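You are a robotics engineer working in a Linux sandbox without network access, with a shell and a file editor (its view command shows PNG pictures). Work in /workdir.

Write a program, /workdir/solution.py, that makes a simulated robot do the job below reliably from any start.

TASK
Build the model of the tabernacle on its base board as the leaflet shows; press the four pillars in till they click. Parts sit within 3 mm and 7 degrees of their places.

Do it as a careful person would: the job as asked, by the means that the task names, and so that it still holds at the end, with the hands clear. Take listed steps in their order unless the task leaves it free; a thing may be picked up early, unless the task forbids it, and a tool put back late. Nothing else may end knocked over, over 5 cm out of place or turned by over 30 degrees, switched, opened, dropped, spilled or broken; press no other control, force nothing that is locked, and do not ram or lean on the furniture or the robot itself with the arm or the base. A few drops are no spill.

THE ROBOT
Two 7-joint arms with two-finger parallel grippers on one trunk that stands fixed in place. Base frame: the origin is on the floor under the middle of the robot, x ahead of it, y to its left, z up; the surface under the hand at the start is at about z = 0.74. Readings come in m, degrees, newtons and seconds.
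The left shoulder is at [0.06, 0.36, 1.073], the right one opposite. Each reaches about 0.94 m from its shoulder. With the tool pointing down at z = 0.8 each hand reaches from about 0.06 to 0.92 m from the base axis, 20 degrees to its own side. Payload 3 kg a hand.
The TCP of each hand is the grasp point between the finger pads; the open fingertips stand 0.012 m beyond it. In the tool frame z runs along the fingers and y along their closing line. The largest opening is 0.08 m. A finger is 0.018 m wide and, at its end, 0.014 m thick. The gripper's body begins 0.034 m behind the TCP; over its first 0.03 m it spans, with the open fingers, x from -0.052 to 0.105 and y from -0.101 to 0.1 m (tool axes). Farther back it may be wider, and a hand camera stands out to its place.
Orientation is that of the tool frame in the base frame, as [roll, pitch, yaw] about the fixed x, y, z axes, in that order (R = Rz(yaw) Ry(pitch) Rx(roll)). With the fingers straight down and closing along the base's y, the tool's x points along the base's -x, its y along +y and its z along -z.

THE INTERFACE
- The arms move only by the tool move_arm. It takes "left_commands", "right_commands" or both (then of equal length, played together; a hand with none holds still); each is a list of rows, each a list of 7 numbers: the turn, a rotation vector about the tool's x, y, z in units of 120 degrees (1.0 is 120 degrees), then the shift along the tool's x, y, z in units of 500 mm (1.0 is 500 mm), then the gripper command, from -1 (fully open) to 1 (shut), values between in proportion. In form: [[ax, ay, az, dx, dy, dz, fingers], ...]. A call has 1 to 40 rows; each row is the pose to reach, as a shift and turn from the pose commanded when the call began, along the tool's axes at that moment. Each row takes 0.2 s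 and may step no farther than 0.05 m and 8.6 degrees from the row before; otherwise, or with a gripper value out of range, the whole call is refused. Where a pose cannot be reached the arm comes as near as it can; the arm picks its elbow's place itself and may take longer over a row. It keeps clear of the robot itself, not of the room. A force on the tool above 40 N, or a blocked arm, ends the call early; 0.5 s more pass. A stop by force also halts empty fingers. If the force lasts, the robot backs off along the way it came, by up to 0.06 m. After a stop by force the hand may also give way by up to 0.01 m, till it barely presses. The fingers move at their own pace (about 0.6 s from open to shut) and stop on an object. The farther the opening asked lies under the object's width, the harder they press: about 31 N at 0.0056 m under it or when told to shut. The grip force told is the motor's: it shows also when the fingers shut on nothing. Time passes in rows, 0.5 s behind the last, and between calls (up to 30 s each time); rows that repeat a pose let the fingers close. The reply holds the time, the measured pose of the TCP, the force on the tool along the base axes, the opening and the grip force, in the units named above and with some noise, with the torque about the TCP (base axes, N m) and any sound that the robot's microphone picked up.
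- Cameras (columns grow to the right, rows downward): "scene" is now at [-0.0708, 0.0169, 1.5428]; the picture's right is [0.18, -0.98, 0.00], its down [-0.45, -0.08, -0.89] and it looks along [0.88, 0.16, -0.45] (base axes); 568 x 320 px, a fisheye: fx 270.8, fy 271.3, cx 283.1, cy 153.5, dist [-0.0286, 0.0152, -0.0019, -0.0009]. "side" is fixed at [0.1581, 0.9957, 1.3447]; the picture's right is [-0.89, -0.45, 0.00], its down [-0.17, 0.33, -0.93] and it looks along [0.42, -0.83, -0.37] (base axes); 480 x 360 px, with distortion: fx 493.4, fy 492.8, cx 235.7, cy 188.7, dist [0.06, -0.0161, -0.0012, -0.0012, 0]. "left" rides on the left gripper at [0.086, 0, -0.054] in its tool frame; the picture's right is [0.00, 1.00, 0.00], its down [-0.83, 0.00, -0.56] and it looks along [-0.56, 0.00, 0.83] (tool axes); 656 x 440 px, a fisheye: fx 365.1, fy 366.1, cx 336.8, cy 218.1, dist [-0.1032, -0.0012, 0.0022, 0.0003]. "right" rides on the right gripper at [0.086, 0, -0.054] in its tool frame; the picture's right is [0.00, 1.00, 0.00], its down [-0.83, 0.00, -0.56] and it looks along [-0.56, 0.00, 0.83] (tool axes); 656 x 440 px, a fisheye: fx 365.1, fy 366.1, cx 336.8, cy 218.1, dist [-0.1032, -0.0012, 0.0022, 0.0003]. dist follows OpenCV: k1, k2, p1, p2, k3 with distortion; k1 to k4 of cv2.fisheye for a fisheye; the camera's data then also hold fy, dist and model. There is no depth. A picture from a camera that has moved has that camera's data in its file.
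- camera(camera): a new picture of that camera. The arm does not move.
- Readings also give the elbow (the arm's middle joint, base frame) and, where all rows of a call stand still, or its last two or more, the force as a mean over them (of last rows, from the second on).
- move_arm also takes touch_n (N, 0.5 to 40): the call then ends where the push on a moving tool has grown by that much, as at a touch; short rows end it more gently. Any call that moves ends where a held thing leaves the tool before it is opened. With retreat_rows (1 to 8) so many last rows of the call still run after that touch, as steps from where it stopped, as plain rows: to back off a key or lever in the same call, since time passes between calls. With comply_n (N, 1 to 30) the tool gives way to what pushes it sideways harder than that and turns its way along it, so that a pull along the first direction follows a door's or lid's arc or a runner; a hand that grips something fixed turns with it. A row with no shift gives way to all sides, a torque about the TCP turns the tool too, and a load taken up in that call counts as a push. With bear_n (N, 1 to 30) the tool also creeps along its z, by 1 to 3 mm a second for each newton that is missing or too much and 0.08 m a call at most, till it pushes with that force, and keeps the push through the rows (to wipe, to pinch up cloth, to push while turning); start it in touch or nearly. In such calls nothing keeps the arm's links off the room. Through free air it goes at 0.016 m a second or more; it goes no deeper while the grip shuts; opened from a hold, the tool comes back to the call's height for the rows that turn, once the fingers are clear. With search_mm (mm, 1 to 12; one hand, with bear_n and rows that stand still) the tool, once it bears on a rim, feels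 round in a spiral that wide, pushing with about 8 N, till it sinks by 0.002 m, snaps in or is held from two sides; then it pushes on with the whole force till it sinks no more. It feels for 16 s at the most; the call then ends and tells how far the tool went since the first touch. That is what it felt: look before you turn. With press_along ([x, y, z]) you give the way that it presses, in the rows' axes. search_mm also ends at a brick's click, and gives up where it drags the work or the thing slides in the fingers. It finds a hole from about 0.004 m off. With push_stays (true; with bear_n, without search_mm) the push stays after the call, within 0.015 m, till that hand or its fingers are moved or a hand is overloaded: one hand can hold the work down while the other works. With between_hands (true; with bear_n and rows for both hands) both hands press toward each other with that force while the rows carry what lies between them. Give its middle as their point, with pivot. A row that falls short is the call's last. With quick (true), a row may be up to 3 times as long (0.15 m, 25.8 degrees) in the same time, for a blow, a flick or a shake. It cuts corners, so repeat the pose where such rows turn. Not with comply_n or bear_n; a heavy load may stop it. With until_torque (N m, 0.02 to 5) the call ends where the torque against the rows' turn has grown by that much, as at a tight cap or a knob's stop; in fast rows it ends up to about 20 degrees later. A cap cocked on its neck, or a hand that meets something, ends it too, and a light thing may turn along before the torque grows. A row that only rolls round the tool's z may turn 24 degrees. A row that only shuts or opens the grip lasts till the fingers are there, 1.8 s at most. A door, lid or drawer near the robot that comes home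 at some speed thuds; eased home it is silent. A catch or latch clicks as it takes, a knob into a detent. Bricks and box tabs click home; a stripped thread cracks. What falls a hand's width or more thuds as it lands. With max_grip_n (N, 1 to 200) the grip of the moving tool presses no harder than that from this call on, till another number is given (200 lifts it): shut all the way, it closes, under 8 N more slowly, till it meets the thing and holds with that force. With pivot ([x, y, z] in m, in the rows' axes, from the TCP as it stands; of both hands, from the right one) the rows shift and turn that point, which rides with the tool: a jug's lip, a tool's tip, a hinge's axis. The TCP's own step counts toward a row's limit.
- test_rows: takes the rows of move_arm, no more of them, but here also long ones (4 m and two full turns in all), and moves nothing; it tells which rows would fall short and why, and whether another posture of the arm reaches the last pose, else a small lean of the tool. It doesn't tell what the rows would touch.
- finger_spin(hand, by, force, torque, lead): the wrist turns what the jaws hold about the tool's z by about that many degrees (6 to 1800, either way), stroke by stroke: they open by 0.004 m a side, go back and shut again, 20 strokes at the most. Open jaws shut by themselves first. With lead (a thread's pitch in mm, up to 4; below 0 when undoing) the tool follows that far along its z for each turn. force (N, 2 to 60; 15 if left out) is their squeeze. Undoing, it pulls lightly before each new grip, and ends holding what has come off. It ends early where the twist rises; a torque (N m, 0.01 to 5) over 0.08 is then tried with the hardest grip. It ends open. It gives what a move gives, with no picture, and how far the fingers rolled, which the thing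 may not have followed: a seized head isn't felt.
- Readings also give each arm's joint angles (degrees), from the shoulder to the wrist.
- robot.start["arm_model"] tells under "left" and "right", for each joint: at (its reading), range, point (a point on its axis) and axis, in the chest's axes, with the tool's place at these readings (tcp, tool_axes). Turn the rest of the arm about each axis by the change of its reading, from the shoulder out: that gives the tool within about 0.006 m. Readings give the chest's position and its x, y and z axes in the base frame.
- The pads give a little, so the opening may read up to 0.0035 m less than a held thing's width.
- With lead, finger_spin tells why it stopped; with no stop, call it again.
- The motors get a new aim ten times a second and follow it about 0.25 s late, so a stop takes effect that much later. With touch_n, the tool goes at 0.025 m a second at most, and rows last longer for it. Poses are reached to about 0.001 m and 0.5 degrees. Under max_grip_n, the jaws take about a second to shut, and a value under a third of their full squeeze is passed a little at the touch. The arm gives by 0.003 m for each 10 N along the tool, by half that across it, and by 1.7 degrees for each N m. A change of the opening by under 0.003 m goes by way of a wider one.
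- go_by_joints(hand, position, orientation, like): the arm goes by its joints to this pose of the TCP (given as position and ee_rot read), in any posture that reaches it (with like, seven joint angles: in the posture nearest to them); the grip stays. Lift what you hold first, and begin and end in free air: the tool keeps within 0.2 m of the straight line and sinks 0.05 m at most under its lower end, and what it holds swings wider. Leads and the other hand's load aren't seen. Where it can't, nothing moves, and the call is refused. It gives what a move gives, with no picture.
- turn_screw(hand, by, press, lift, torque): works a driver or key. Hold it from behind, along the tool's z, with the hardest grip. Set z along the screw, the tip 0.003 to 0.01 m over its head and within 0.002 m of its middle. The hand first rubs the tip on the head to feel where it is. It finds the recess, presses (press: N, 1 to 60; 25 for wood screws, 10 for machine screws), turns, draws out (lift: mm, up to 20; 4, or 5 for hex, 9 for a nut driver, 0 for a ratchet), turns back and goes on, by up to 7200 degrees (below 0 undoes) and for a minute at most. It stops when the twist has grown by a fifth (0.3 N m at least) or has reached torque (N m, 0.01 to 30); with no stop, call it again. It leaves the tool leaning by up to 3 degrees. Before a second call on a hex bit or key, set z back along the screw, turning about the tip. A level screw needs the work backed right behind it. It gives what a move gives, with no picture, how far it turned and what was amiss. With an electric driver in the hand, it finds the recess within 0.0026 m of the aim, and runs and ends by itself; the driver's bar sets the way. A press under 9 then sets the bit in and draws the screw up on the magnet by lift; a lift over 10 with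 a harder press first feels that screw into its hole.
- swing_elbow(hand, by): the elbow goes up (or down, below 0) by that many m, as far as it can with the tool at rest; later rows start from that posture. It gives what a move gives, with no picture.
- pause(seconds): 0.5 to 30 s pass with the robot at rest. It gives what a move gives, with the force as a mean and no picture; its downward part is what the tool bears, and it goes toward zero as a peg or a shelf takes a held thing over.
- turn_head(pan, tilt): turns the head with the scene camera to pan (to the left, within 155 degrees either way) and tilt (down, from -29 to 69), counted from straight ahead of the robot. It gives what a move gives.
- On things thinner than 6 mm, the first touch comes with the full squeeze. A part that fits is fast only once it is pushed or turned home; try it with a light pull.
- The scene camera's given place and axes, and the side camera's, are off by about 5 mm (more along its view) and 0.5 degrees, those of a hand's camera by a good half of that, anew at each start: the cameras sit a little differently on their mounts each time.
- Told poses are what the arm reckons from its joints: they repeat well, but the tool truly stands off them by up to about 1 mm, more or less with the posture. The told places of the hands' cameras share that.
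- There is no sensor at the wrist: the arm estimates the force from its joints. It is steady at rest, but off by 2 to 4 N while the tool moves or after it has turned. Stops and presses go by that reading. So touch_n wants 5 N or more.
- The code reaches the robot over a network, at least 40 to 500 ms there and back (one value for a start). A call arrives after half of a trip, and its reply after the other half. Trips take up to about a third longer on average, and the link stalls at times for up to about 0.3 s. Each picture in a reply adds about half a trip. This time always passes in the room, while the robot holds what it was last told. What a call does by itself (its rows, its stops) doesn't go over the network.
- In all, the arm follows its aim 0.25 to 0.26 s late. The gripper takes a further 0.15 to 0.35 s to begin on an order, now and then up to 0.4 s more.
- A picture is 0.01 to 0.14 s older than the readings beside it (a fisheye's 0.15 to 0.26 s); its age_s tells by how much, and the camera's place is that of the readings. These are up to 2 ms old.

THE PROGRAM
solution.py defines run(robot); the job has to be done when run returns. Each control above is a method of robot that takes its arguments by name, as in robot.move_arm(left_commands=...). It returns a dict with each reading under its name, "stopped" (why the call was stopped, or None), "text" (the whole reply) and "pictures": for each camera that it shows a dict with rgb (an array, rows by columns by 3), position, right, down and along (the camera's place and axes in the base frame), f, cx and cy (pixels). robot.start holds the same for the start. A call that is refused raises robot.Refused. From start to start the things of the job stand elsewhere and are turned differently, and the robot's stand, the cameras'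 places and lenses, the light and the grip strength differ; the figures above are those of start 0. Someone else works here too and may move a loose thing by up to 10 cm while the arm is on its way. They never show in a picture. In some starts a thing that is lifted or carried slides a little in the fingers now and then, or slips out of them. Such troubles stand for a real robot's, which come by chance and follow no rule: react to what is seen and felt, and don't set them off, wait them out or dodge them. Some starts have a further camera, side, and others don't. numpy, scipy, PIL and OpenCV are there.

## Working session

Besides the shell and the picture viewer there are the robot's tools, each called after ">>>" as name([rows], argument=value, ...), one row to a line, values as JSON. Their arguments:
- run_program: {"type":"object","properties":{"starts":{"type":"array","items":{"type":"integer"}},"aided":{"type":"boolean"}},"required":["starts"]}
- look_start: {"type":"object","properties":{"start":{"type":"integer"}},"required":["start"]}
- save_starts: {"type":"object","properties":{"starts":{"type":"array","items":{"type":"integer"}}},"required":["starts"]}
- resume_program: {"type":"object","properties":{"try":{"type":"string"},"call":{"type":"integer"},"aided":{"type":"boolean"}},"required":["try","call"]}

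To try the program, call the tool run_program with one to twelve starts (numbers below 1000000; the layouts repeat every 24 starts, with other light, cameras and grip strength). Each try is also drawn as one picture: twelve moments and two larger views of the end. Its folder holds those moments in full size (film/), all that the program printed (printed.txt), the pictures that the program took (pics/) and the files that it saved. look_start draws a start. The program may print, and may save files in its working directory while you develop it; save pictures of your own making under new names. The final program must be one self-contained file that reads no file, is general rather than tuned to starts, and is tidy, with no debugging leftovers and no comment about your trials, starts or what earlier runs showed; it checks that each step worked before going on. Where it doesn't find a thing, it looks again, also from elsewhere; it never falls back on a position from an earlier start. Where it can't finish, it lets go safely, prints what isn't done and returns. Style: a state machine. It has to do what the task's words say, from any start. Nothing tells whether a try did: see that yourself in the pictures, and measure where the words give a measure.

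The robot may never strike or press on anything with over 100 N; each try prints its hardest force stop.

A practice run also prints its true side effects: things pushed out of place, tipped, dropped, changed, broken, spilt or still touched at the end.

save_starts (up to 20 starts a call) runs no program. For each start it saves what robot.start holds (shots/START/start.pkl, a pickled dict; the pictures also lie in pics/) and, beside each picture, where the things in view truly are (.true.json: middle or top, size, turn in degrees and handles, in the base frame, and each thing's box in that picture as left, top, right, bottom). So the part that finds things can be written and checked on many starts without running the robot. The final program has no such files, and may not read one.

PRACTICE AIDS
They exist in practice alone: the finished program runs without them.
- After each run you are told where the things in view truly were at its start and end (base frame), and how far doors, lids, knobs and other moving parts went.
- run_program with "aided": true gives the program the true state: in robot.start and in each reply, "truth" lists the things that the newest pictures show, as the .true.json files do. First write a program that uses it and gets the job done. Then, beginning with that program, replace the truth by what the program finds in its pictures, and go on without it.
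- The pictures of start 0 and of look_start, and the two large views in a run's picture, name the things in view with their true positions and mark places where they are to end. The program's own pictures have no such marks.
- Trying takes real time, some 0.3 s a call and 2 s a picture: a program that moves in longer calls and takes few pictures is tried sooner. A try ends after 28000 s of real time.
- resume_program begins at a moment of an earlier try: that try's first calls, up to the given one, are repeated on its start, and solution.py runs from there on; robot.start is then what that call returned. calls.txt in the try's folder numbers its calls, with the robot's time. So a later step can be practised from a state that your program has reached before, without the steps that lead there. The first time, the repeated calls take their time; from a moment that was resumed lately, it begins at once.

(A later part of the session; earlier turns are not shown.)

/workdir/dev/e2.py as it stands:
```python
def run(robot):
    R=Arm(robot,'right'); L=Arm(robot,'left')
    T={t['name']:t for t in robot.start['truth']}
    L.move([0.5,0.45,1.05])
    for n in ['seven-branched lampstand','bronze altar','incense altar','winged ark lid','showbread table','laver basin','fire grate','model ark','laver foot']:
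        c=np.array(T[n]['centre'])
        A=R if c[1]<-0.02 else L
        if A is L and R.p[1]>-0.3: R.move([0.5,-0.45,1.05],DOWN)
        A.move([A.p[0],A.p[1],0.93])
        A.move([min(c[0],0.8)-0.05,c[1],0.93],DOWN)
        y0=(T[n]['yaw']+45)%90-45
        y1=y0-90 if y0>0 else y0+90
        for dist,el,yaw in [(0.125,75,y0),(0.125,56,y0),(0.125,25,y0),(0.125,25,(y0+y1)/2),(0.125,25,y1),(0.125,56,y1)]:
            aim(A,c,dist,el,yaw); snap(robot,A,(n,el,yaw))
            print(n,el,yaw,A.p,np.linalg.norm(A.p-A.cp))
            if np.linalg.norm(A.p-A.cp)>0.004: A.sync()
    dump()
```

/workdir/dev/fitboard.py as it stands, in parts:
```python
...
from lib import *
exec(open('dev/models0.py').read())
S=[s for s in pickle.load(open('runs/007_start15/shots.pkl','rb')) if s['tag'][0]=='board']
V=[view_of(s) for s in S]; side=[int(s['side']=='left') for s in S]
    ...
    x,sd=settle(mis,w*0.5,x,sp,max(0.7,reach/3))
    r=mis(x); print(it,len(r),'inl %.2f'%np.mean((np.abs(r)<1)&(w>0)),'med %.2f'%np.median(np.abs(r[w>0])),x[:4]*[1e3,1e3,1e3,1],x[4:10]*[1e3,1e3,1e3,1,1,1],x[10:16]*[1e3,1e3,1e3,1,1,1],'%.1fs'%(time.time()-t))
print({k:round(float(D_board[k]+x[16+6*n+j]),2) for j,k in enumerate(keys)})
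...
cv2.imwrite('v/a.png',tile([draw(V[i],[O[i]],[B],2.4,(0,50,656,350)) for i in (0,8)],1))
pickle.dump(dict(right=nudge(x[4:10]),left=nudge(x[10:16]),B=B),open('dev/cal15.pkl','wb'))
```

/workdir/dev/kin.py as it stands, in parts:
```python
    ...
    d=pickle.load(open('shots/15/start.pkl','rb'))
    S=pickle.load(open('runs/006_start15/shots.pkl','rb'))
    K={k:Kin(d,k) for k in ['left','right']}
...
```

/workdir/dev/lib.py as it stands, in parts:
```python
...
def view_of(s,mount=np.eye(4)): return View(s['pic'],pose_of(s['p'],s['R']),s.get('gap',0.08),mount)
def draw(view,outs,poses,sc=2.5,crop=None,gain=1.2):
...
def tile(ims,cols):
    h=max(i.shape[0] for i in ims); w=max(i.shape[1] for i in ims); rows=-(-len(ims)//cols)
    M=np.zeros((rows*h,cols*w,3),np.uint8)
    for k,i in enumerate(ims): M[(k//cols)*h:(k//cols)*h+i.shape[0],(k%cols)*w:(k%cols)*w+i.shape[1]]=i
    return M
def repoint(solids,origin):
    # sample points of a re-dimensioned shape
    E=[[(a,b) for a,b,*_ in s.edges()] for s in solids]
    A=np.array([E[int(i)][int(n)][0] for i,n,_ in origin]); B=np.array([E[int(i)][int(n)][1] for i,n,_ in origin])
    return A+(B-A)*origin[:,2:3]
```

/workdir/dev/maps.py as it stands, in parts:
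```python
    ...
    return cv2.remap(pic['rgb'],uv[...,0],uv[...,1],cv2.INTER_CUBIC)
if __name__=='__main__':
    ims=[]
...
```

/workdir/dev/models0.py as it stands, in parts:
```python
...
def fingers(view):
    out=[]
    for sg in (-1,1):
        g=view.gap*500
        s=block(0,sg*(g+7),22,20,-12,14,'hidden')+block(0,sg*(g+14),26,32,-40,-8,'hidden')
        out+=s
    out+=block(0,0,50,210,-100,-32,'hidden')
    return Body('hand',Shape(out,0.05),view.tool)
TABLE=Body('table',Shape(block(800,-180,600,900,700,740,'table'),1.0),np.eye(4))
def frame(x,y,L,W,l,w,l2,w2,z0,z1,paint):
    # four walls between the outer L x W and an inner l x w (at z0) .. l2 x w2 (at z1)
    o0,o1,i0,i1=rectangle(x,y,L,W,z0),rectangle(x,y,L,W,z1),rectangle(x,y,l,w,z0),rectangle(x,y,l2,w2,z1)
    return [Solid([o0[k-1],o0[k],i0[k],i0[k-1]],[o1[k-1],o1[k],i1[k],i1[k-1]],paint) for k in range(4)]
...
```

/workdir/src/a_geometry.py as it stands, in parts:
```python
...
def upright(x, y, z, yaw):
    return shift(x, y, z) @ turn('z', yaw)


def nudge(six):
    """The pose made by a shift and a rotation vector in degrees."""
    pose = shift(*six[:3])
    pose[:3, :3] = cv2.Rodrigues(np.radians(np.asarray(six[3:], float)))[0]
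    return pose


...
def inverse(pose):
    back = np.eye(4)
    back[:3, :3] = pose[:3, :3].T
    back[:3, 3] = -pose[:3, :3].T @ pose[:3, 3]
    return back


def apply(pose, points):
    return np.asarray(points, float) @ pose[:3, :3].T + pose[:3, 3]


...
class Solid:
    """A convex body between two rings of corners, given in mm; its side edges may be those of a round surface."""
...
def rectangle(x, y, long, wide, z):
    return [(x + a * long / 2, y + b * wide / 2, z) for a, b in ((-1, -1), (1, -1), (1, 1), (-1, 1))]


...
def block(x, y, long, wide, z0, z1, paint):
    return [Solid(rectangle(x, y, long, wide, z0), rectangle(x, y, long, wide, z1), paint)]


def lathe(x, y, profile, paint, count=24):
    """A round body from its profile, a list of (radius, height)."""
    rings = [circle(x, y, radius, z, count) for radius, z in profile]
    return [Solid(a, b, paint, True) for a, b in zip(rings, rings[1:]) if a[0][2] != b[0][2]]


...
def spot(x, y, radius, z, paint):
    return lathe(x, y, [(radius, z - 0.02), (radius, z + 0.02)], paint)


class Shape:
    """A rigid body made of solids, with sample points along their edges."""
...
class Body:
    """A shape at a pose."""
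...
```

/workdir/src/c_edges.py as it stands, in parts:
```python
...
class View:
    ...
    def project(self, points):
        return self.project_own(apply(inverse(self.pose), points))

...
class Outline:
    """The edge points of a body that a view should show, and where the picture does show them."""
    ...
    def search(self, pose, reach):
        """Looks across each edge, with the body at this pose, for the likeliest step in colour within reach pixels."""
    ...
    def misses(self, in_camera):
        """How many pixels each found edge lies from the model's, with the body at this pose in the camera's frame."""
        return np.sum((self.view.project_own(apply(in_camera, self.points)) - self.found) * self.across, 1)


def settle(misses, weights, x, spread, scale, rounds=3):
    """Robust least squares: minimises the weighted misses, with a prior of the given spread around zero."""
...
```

View /workdir/v/a.png

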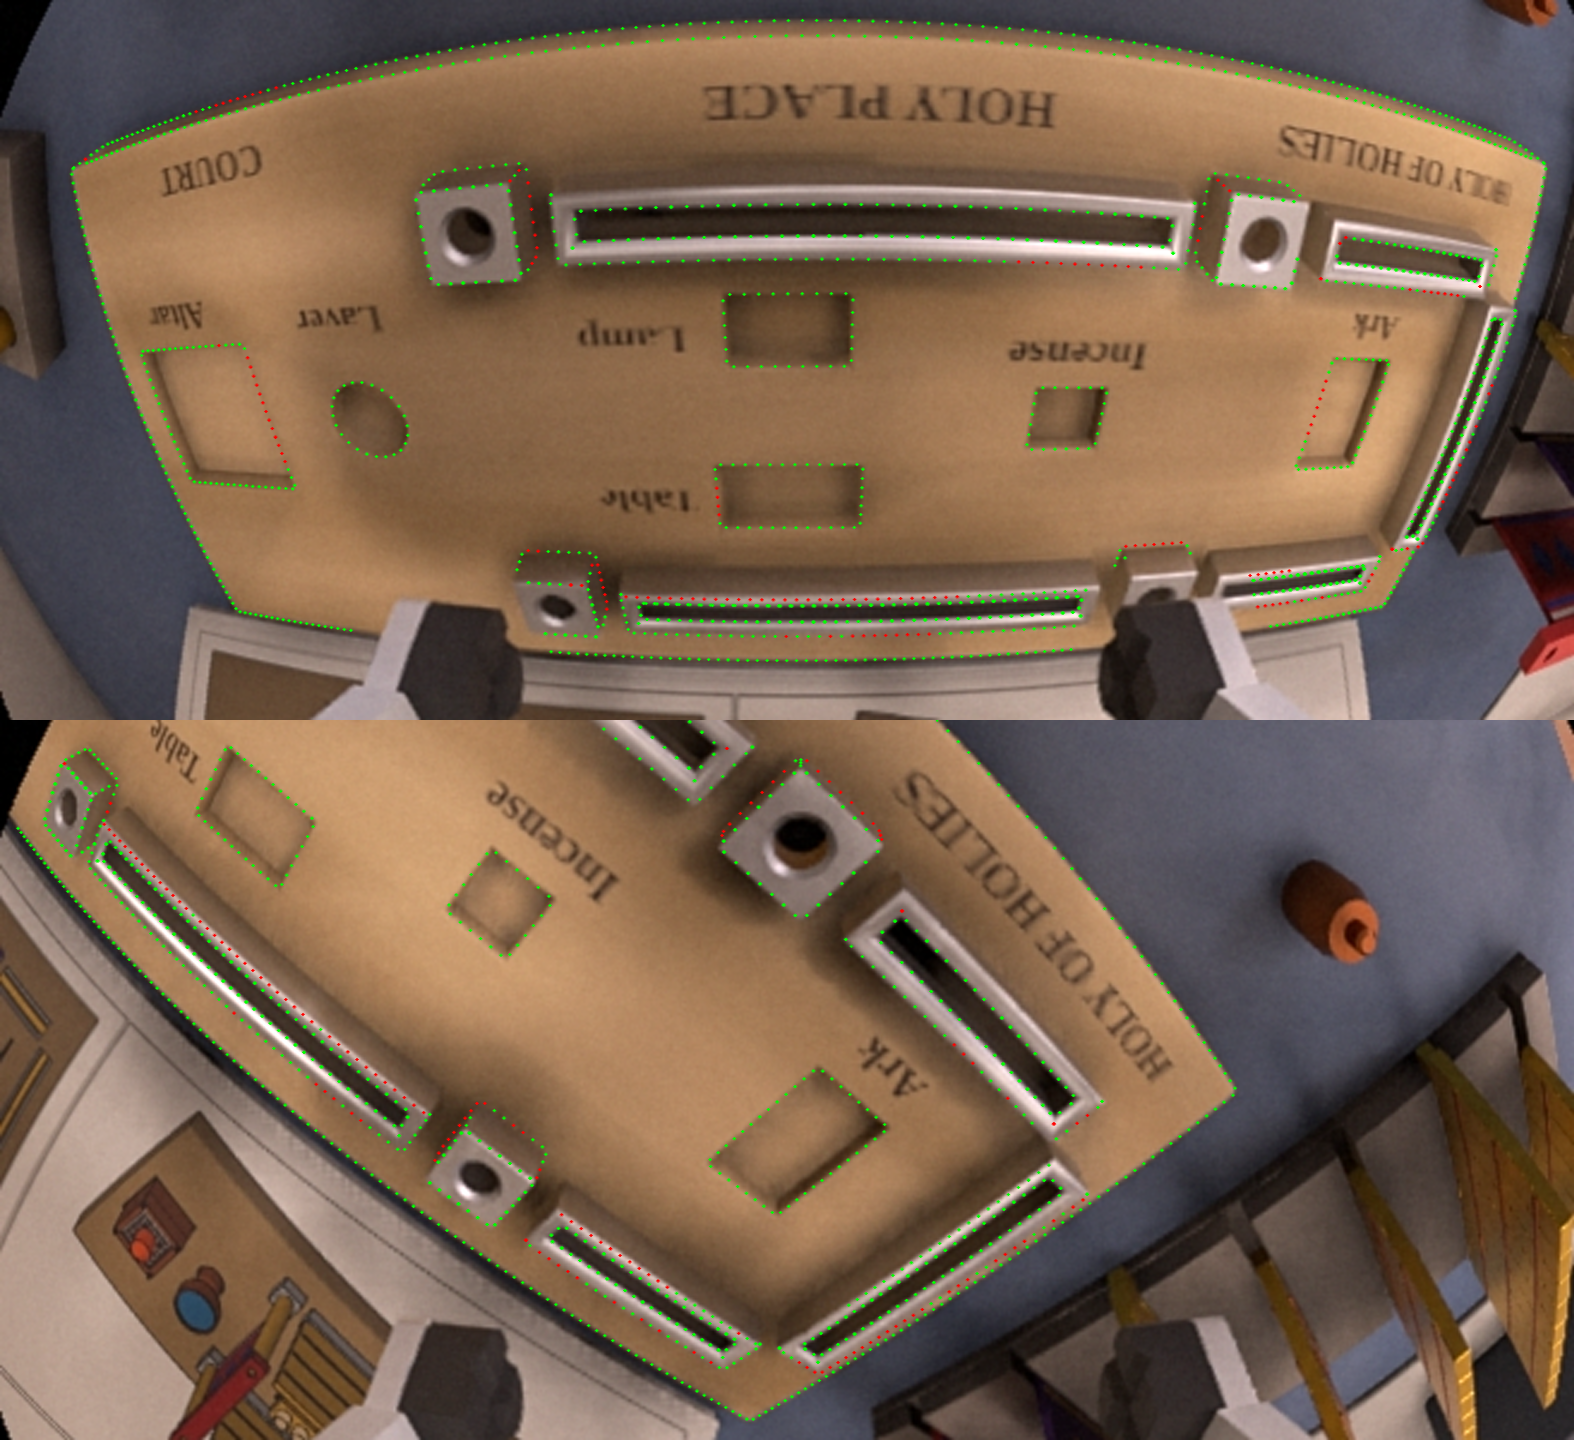

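```bash
cd /workdir; cat >> dev/models0.py <<'E'
def horns(o,r,z0,z1,p): return [s for a in (-o,o) for b in (-o,o) for s in lathe(a,b,[(r,z0),(0.5,z1)],p,10)]
def m_ark(d):
    s=block(0,0,d['w'],d['l'],0,d['f'],'gold')+frame(0,0,d['w'],d['l'],d['iw'],d['il'],d['iw'],d['il'],d['f'],d['h'],'gold')
    for a in (-1,1): s+=rod((a*d['pu'],-d['pl'],d['pz']),(a*d['pu'],d['pl'],d['pz']),d['pr'],'gold')
    return s
D_ark=dict(w=18,l=30,f=11,h=25,iw=13,il=24,pu=10.5,pl=27,pz=9,pr=1.3)
def m_lid(d):
    s=block(0,0,d['iw'],d['il'],0,d['z0'],'gold')+block(0,0,d['w'],d['l'],d['z0'],d['z1'],'gold')
    for b in (-1,1):
        s+=lathe(0,b*d['cv'],[(d['cr'],d['z1']),(d['cr2'],d['cz']),(1.8,d['cz']+1.5),(1,d['hz'])],'gold',12)
        for a in (-1,1):
            s+=[Solid(rectangle(a*d['wu'],b*d['wv0'],d['wt'],d['ww'],d['z1']),[(x,y,d['wz']+(d['wv1']-b*y)*0.25) for x,y,z in rectangle(a*d['wu'],b*d['wv1'],d['wt'],d['ww'],0)],'gold')]
    return s
D_lid=dict(iw=11,il=22,z0=5,z1=9,w=18,l=30,cv=10.5,cr=3.5,cr2=3,cz=19,hz=24.5,wu=4.7,wv0=9,wv1=4.5,wt=2,ww=6.5,wz=25)
def m_incense(d): return block(0,0,d['w'],d['w'],0,d['z0'],'gold')+block(0,0,d['t'],d['t'],d['z0'],d['z1'],'gold')+horns(d['o'],d['r'],d['z1'],d['h'],'gold')
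D_incense=dict(w=14,t=16,z0=27,z1=30,o=6,r=1.7,h=35)
def m_table(d):
    s=block(0,0,d['l'],d['w'],0,d['z0'],'gold')+block(0,0,d['L'],d['W'],d['z1'],d['z2'],'gold')
    for a in (-1,1):
        s+=lathe(a*d['bu'],0,[(d['br'],d['z2']),(d['br'],d['h'])],'bread')
        for b in (-1,1): s+=block(a*d['lu'],b*d['lv'],d['lw'],d['lw'],d['z0'],d['z1'],'gold')
    return s
D_table=dict(l=28,w=16,z0=6,z1=17,z2=23,L=30,W=18,bu=6.8,br=5.3,h=31,lu=11.5,lv=5.5,lw=4)
def m_lamp(d):
    s=block(0,0,d['l'],d['w'],0,d['z0'],'gold')+lathe(0,0,[(3.5,d['z0']),(d['r']+.2,d['z0']+5),(d['r']+.2,d['cz'])],'gold',12)
    for k in range(-3,4): s+=lathe(k*d['p'],0,[(d['r'],d['cz']),(d['cr'],d['cz']+1.5),(d['cr'],d['h'])],'gold',12)
    for k in (1,2,3):
        R=k*d['p']; pts=[(R,0,d['cz'])]+[(R*np.cos(a),0,d['az']-R*np.sin(a)) for a in np.linspace(0,np.pi,2*k+3)]+[(-R,0,d['cz'])]
        for a,b in zip(pts,pts[1:]): s+=rod(a,b,d['r'],'gold')
    return s
D_lamp=dict(l=22,w=14,z0=14,r=1.4,cz=45,p=5.8,cr=2,h=49,az=39)
def m_foot(d): return lathe(0,0,[(d['r'],0),(d['r'],d['z0']),(d['r1'],d['z1']),(d['r2'],d['z2']),(d['pr'],d['z2']),(d['pr'],d['h']-1.2),(d['pr']-1,d['h'])],'bronze')
D_foot=dict(r=9,z0=14,r1=6.5,z1=18,r2=7.3,z2=20,pr=3,h=26)
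def m_basin(d): return lathe(0,0,[(d['r0'],0),(d['r1'],d['z1']),(d['r'],d['z2']),(d['r'],d['h'])],'bronze',32)+spot(0,0,d['wr'],d['h'],'water')
D_basin=dict(r0=8,r1=13,z1=4,r=16,z2=9,h=17.5,wr=14.3)
def m_altar(d): return block(0,0,d['w'],d['w'],0,d['f'],'bronze')+frame(0,0,d['w'],d['w'],d['i'],d['i'],d['i2'],d['i2'],d['f'],d['z'],'bronze')+horns(d['o'],d['r'],d['z'],d['h'],'bronze')
D_altar=dict(w=40,f=21,z=29,i=30,i2=30,o=17.8,r=1.8,h=34)
def m_grate(d): return block(0,0,d['w'],d['w'],0,d['z0'],'coal')+lathe(0,0,[(d['r0'],d['z0']),(d['r'],d['z1']),(0.6,d['h'])],'flame')
D_grate=dict(w=28,z0=5,r0=8,r=8,z1=20,h=28)
def pillar(d,x,y,z): return lathe(x,y,[(d['r'],z),(d['r'],z+d['z0']),(d['cr'],z+d['z1']),(d['pr'],z+d['z1']),(d['pr'],z+d['h']-4),(0.9,z+d['h'])],'gold')
def m_holder(d):
    s=block(0,0,d['w'],d['l'],0,d['H'],'grey')
    for a in (-1,1):
        for b in (-1,1): s+=pillar(d,a*d['o'],b*d['o2'],0)+spot(a*d['o'],b*d['o2'],d['hr'],d['H'],'hole')
    return s
D_holder=dict(w=75,l=75,H=20,o=22,o2=22,r=6,z0=80,cr=7,z1=86,pr=2.5,h=98,hr=7)
def m_rack(d):
    s=[]
    xs=[-d['L']/2]+[v for k in range(-3,4) for v in (k*d['p']-(d['g'] if k<2 else d['g2'])/2,k*d['p']+(d['g'] if k<2 else d['g2'])/2)]+[d['L2']/2]
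    s+=block((d['L2']-d['L'])/4,0,(d['L']+d['L2'])/2,d['W'],0,d['f'],'grey')
    for a,b in zip(xs[::2],xs[1::2]): s+=block((a+b)/2,0,b-a,d['W'],d['f'],d['H'],'grey')
    for k,l,t in zip(range(-3,2),(56,108,76,56,108),(d['t1'],d['t2'],d['t3'],d['t1'],d['t2'])):
        s+=block(k*d['p'],0,d['t'],l+d['dl'],d['tz'],d['h'],'gold')+block(k*d['p'],0,d['t'],t,d['f'],d['tz'],'gold')
    for k,c in ((2,'purple'),(3,'red')):
        s+=block(k*d['p'],0,d['ct'],d['cw'],d['f'],d['bz'],c)+block(k*d['p'],0,d['bw'],d['bl'],d['bz'],d['bh'],c)
        for b in (-1,1): s+=spot(k*d['p'],b*d['hv'],d['hr'],d['bh'],'hole')
    return s
D_rack=dict(L=245,L2=245,W=90,f=4.5,H=14,p=35,g=5.5,g2=4,t=4,dl=0,tz=15,h=80.5,t1=48,t2=100,t3=68,ct=2.5,cw=72,bw=14,bl=112,bz=69,bh=76,hv=46,hr=3.3)
E
cat > dev/fitpart.py <<'E'
import sys; sys.path.insert(0,'dev')
from lib import *
exec(open('dev/models0.py').read())
cal=pickle.load(open('dev/cal15.pkl','rb'))
S6=pickle.load(open('runs/006_start15/shots.pkl','rb')); S7=pickle.load(open('runs/007_start15/shots.pkl','rb'))
def fit(name,S,B0,show,half,spacing=1.0,reaches=((10,0),(6,0),(4,1),(3,1),(2,1),(2,1)),zs=0.001):
    mk=globals()['m_'+name]; D0=globals()['D_'+name]; keys=list(D0); nk=len(keys)
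    V=[view_of(s,cal[s['side']]) for s in S]; n=len(V); C0=[v.pose for v in V]
    x=np.zeros(4+6*n+nk)
    def unpack(x): return B0@upright(*x[:4]),[C0[i]@nudge(x[4+6*i:10+6*i]) for i in range(n)]
    for it,(reach,free) in enumerate(reaches):
        D={k:D0[k]+x[4+6*n+j] for j,k in enumerate(keys)}
        sh=Shape(mk(D),spacing*MM); B,C=unpack(x)
        dP=np.array([(repoint(mk({**D,k:D[k]+0.01}),sh.origin)-sh.points)/0.01 for k in keys]); d0=x[4+6*n:].copy()
        O=[]
        for v,c in zip(V,C):
            v.pose=c; O.append(Outline(v,Body('b',sh,B),[TABLE,fingers(v)]).search(B,reach))
        def mis(x):
            B,C=unpack(x); P=sh.points+np.tensordot(x[4+6*n:]-d0,dP,1); r=[]
            for o,c in zip(O,C):
                o.points=P[o.index]; r.append(o.misses(inverse(c)@B))
            return np.concatenate(r)
        w=np.concatenate([o.weight for o in O])
        sp=np.r_[.01,.01,zs,5,np.tile([.0004]*3+[.05]*3,n),[1 if free else 1e-3]*nk]
        x,sd=settle(mis,w*0.5,x,sp,max(0.7,reach/3))
    r=mis(x); print(name,len(r),'inl %.2f'%np.mean((np.abs(r)<1)&(w>0)),'med %.2f'%np.median(np.abs(r[w>0])),x[:4]*[1e3,1e3,1e3,1])
    print('  ',{k:round(float(D0[k]+x[4+6*n+j]),1) for j,k in enumerate(keys)})
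    B,C=unpack(x); ims=[]
    for v,c in zip(V,C): v.pose=c
    for i in show:
        u,v=V[i].project(apply(B,sh.centre)).astype(int)
        ims.append(draw(V[i],[O[i]],[B],390/(2*half),(u-half,v-half,u+half,v+half),1.4))
    return ims
if __name__=='__main__':
  ims=[]
  if sys.argv[1]=='parts':
    for name,full,idx,show in [('ark','model ark',range(42,48),(0,4)),('lid','winged ark lid',range(21,24),(0,2)),('incense','incense altar',range(12,18),(1,2)),('table','showbread table',range(24,30),(1,3)),('lamp','seven-branched lampstand',range(0,6),(1,2)),('basin','laver basin',range(30,36),(1,4)),('altar','bronze altar',range(6,12),(1,4)),('grate','fire grate',range(36,42),(1,3)),('foot','laver foot',range(48,54),(1,3))]:
        t=[t for t in S6[idx[0]]['truth'] if t['name']==full][0]
        ims+=fit(name,[S6[i] for i in idx],upright(*t['centre'][:2],0.74,t['yaw']),show,95)
    cv2.imwrite('v/a.png',tile(ims[:16],4))
  else:
    ims+=fit('holder',S7[14:21],upright(0.693,-0.4295,0.74,-12.5),(0,1,3,6),150,1.5,((20,0),(14,1),(10,1),(6,1),(4,1),(3,1),(2,1),(2,1)))
    ims+=fit('rack',S7[21:31],upright(0.705,0.103,0.74,-3),(1,2,3,4,5,7,8,9),200,2,((10,0),(8,1),(6,1),(4,1),(3,1),(2,1),(2,1)))
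    cv2.imwrite('v/b.png',tile(ims,4))
E
python3 dev/fitpart.py parts & python3 dev/fitpart.py big; wait
```

```text
ark 2551 inl 0.70 med 0.42 [ 0.373 -0.51   0.566  0.456]
   {'w': 17.9, 'l': 29.9, 'f': 11.6, 'h': 23.9, 'iw': 13.0, 'il': 24.2, 'pu': 10.2, 'pl': 27.1, 'pz': 8.1, 'pr': 1.3}
lid 1139 inl 0.73 med 0.39 [-0.491  0.308  0.654  0.11 ]
   {'iw': 10.7, 'il': 22.4, 'z0': 6.4, 'z1': 9.7, 'w': 18.0, 'l': 29.8, 'cv': 10.3, 'cr': 3.7, 'cr2': 2.5, 'cz': 19.4, 'hz': 23.9, 'wu': 4.6, 'wv0': 9.4, 'wv1': 4.5, 'wt': 2.2, 'ww': 6.9, 'wz': 24.5}
incense 1160 inl 0.81 med 0.27 [-0.264 -0.001  0.604 -0.115]
   {'w': 13.8, 't': 16.0, 'z0': 26.6, 'z1': 30.1, 'o': 6.0, 'r': 1.7, 'h': 34.1}
table 1917 inl 0.78 med 0.36 [ 0.097 -0.152  0.371 -0.245]
   {'l': 27.8, 'w': 15.8, 'z0': 5.7, 'z1': 15.4, 'z2': 22.2, 'L': 29.9, 'W': 17.8, 'bu': 7.0, 'br': 5.4, 'h': 30.2, 'lu': 11.5, 'lv': 5.5, 'lw': 3.8}
lamp 2852 inl 0.74 med 0.32 [-0.132 -0.239  0.541  0.057]
   {'l': 21.8, 'w': 13.8, 'z0': 14.0, 'r': 1.4, 'cz': 44.7, 'p': 6.0, 'cr': 2.1, 'h': 48.3, 'az': 39.1}
basin 1659 inl 0.72 med 0.20 [0.219 0.41  0.414 0.8  ]
   {'r0': 7.8, 'r1': 13.1, 'z1': 4.2, 'r': 16.1, 'z2': 8.7, 'h': 17.6, 'wr': 14.5}
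altar 3090 inl 0.82 med 0.33 [-0.199 -0.424  0.49   0.401]
   {'w': 39.9, 'f': 21.8, 'z': 29.0, 'i': 29.1, 'i2': 29.4, 'o': 17.8, 'r': 1.7, 'h': 33.3}
grate 1413 inl 0.85 med 0.28 [ 0.237  0.236  0.498 -0.182]
   {'w': 27.9, 'z0': 5.1, 'r0': 8.0, 'r': 8.2, 'z1': 19.1, 'h': 27.7}
foot 922 inl 0.93 med 0.22 [ 0.825 -1.424  1.877  1.145]
   {'r': 8.7, 'z0': 12.9, 'r1': 6.6, 'z1': 17.0, 'r2': 7.0, 'z2': 19.2, 'pr': 2.9, 'h': 25.4}
holder 5055 inl 0.86 med 0.26 [ 7.08  -1.734 -2.531 -3.436]
   {'w': 75.7, 'l': 75.8, 'H': 22.0, 'o': 21.0, 'o2': 21.0, 'r': 5.7, 'z0': 78.9, 'cr': 7.3, 'z1': 84.4, 'pr': 2.5, 'h': 96.1, 'hr': 7.6}
rack 14983 inl 0.79 med 0.28 [-0.935  1.28   0.632  0.326]
   {'L': 242.1, 'L2': 242.0, 'W': 89.7, 'f': 5.3, 'H': 13.1, 'p': 35.0, 'g': 5.7, 'g2': 3.9, 't': 4.7, 'dl': -0.8, 'tz': 14.6, 'h': 79.7, 't1': 48.0, 't2': 99.3, 't3': 68.0, 'ct': 2.9, 'cw': 69.4, 'bw': 13.9, 'bl': 111.4, 'bz': 68.9, 'bh': 75.2, 'hv': 45.9, 'hr': 3.2}
```

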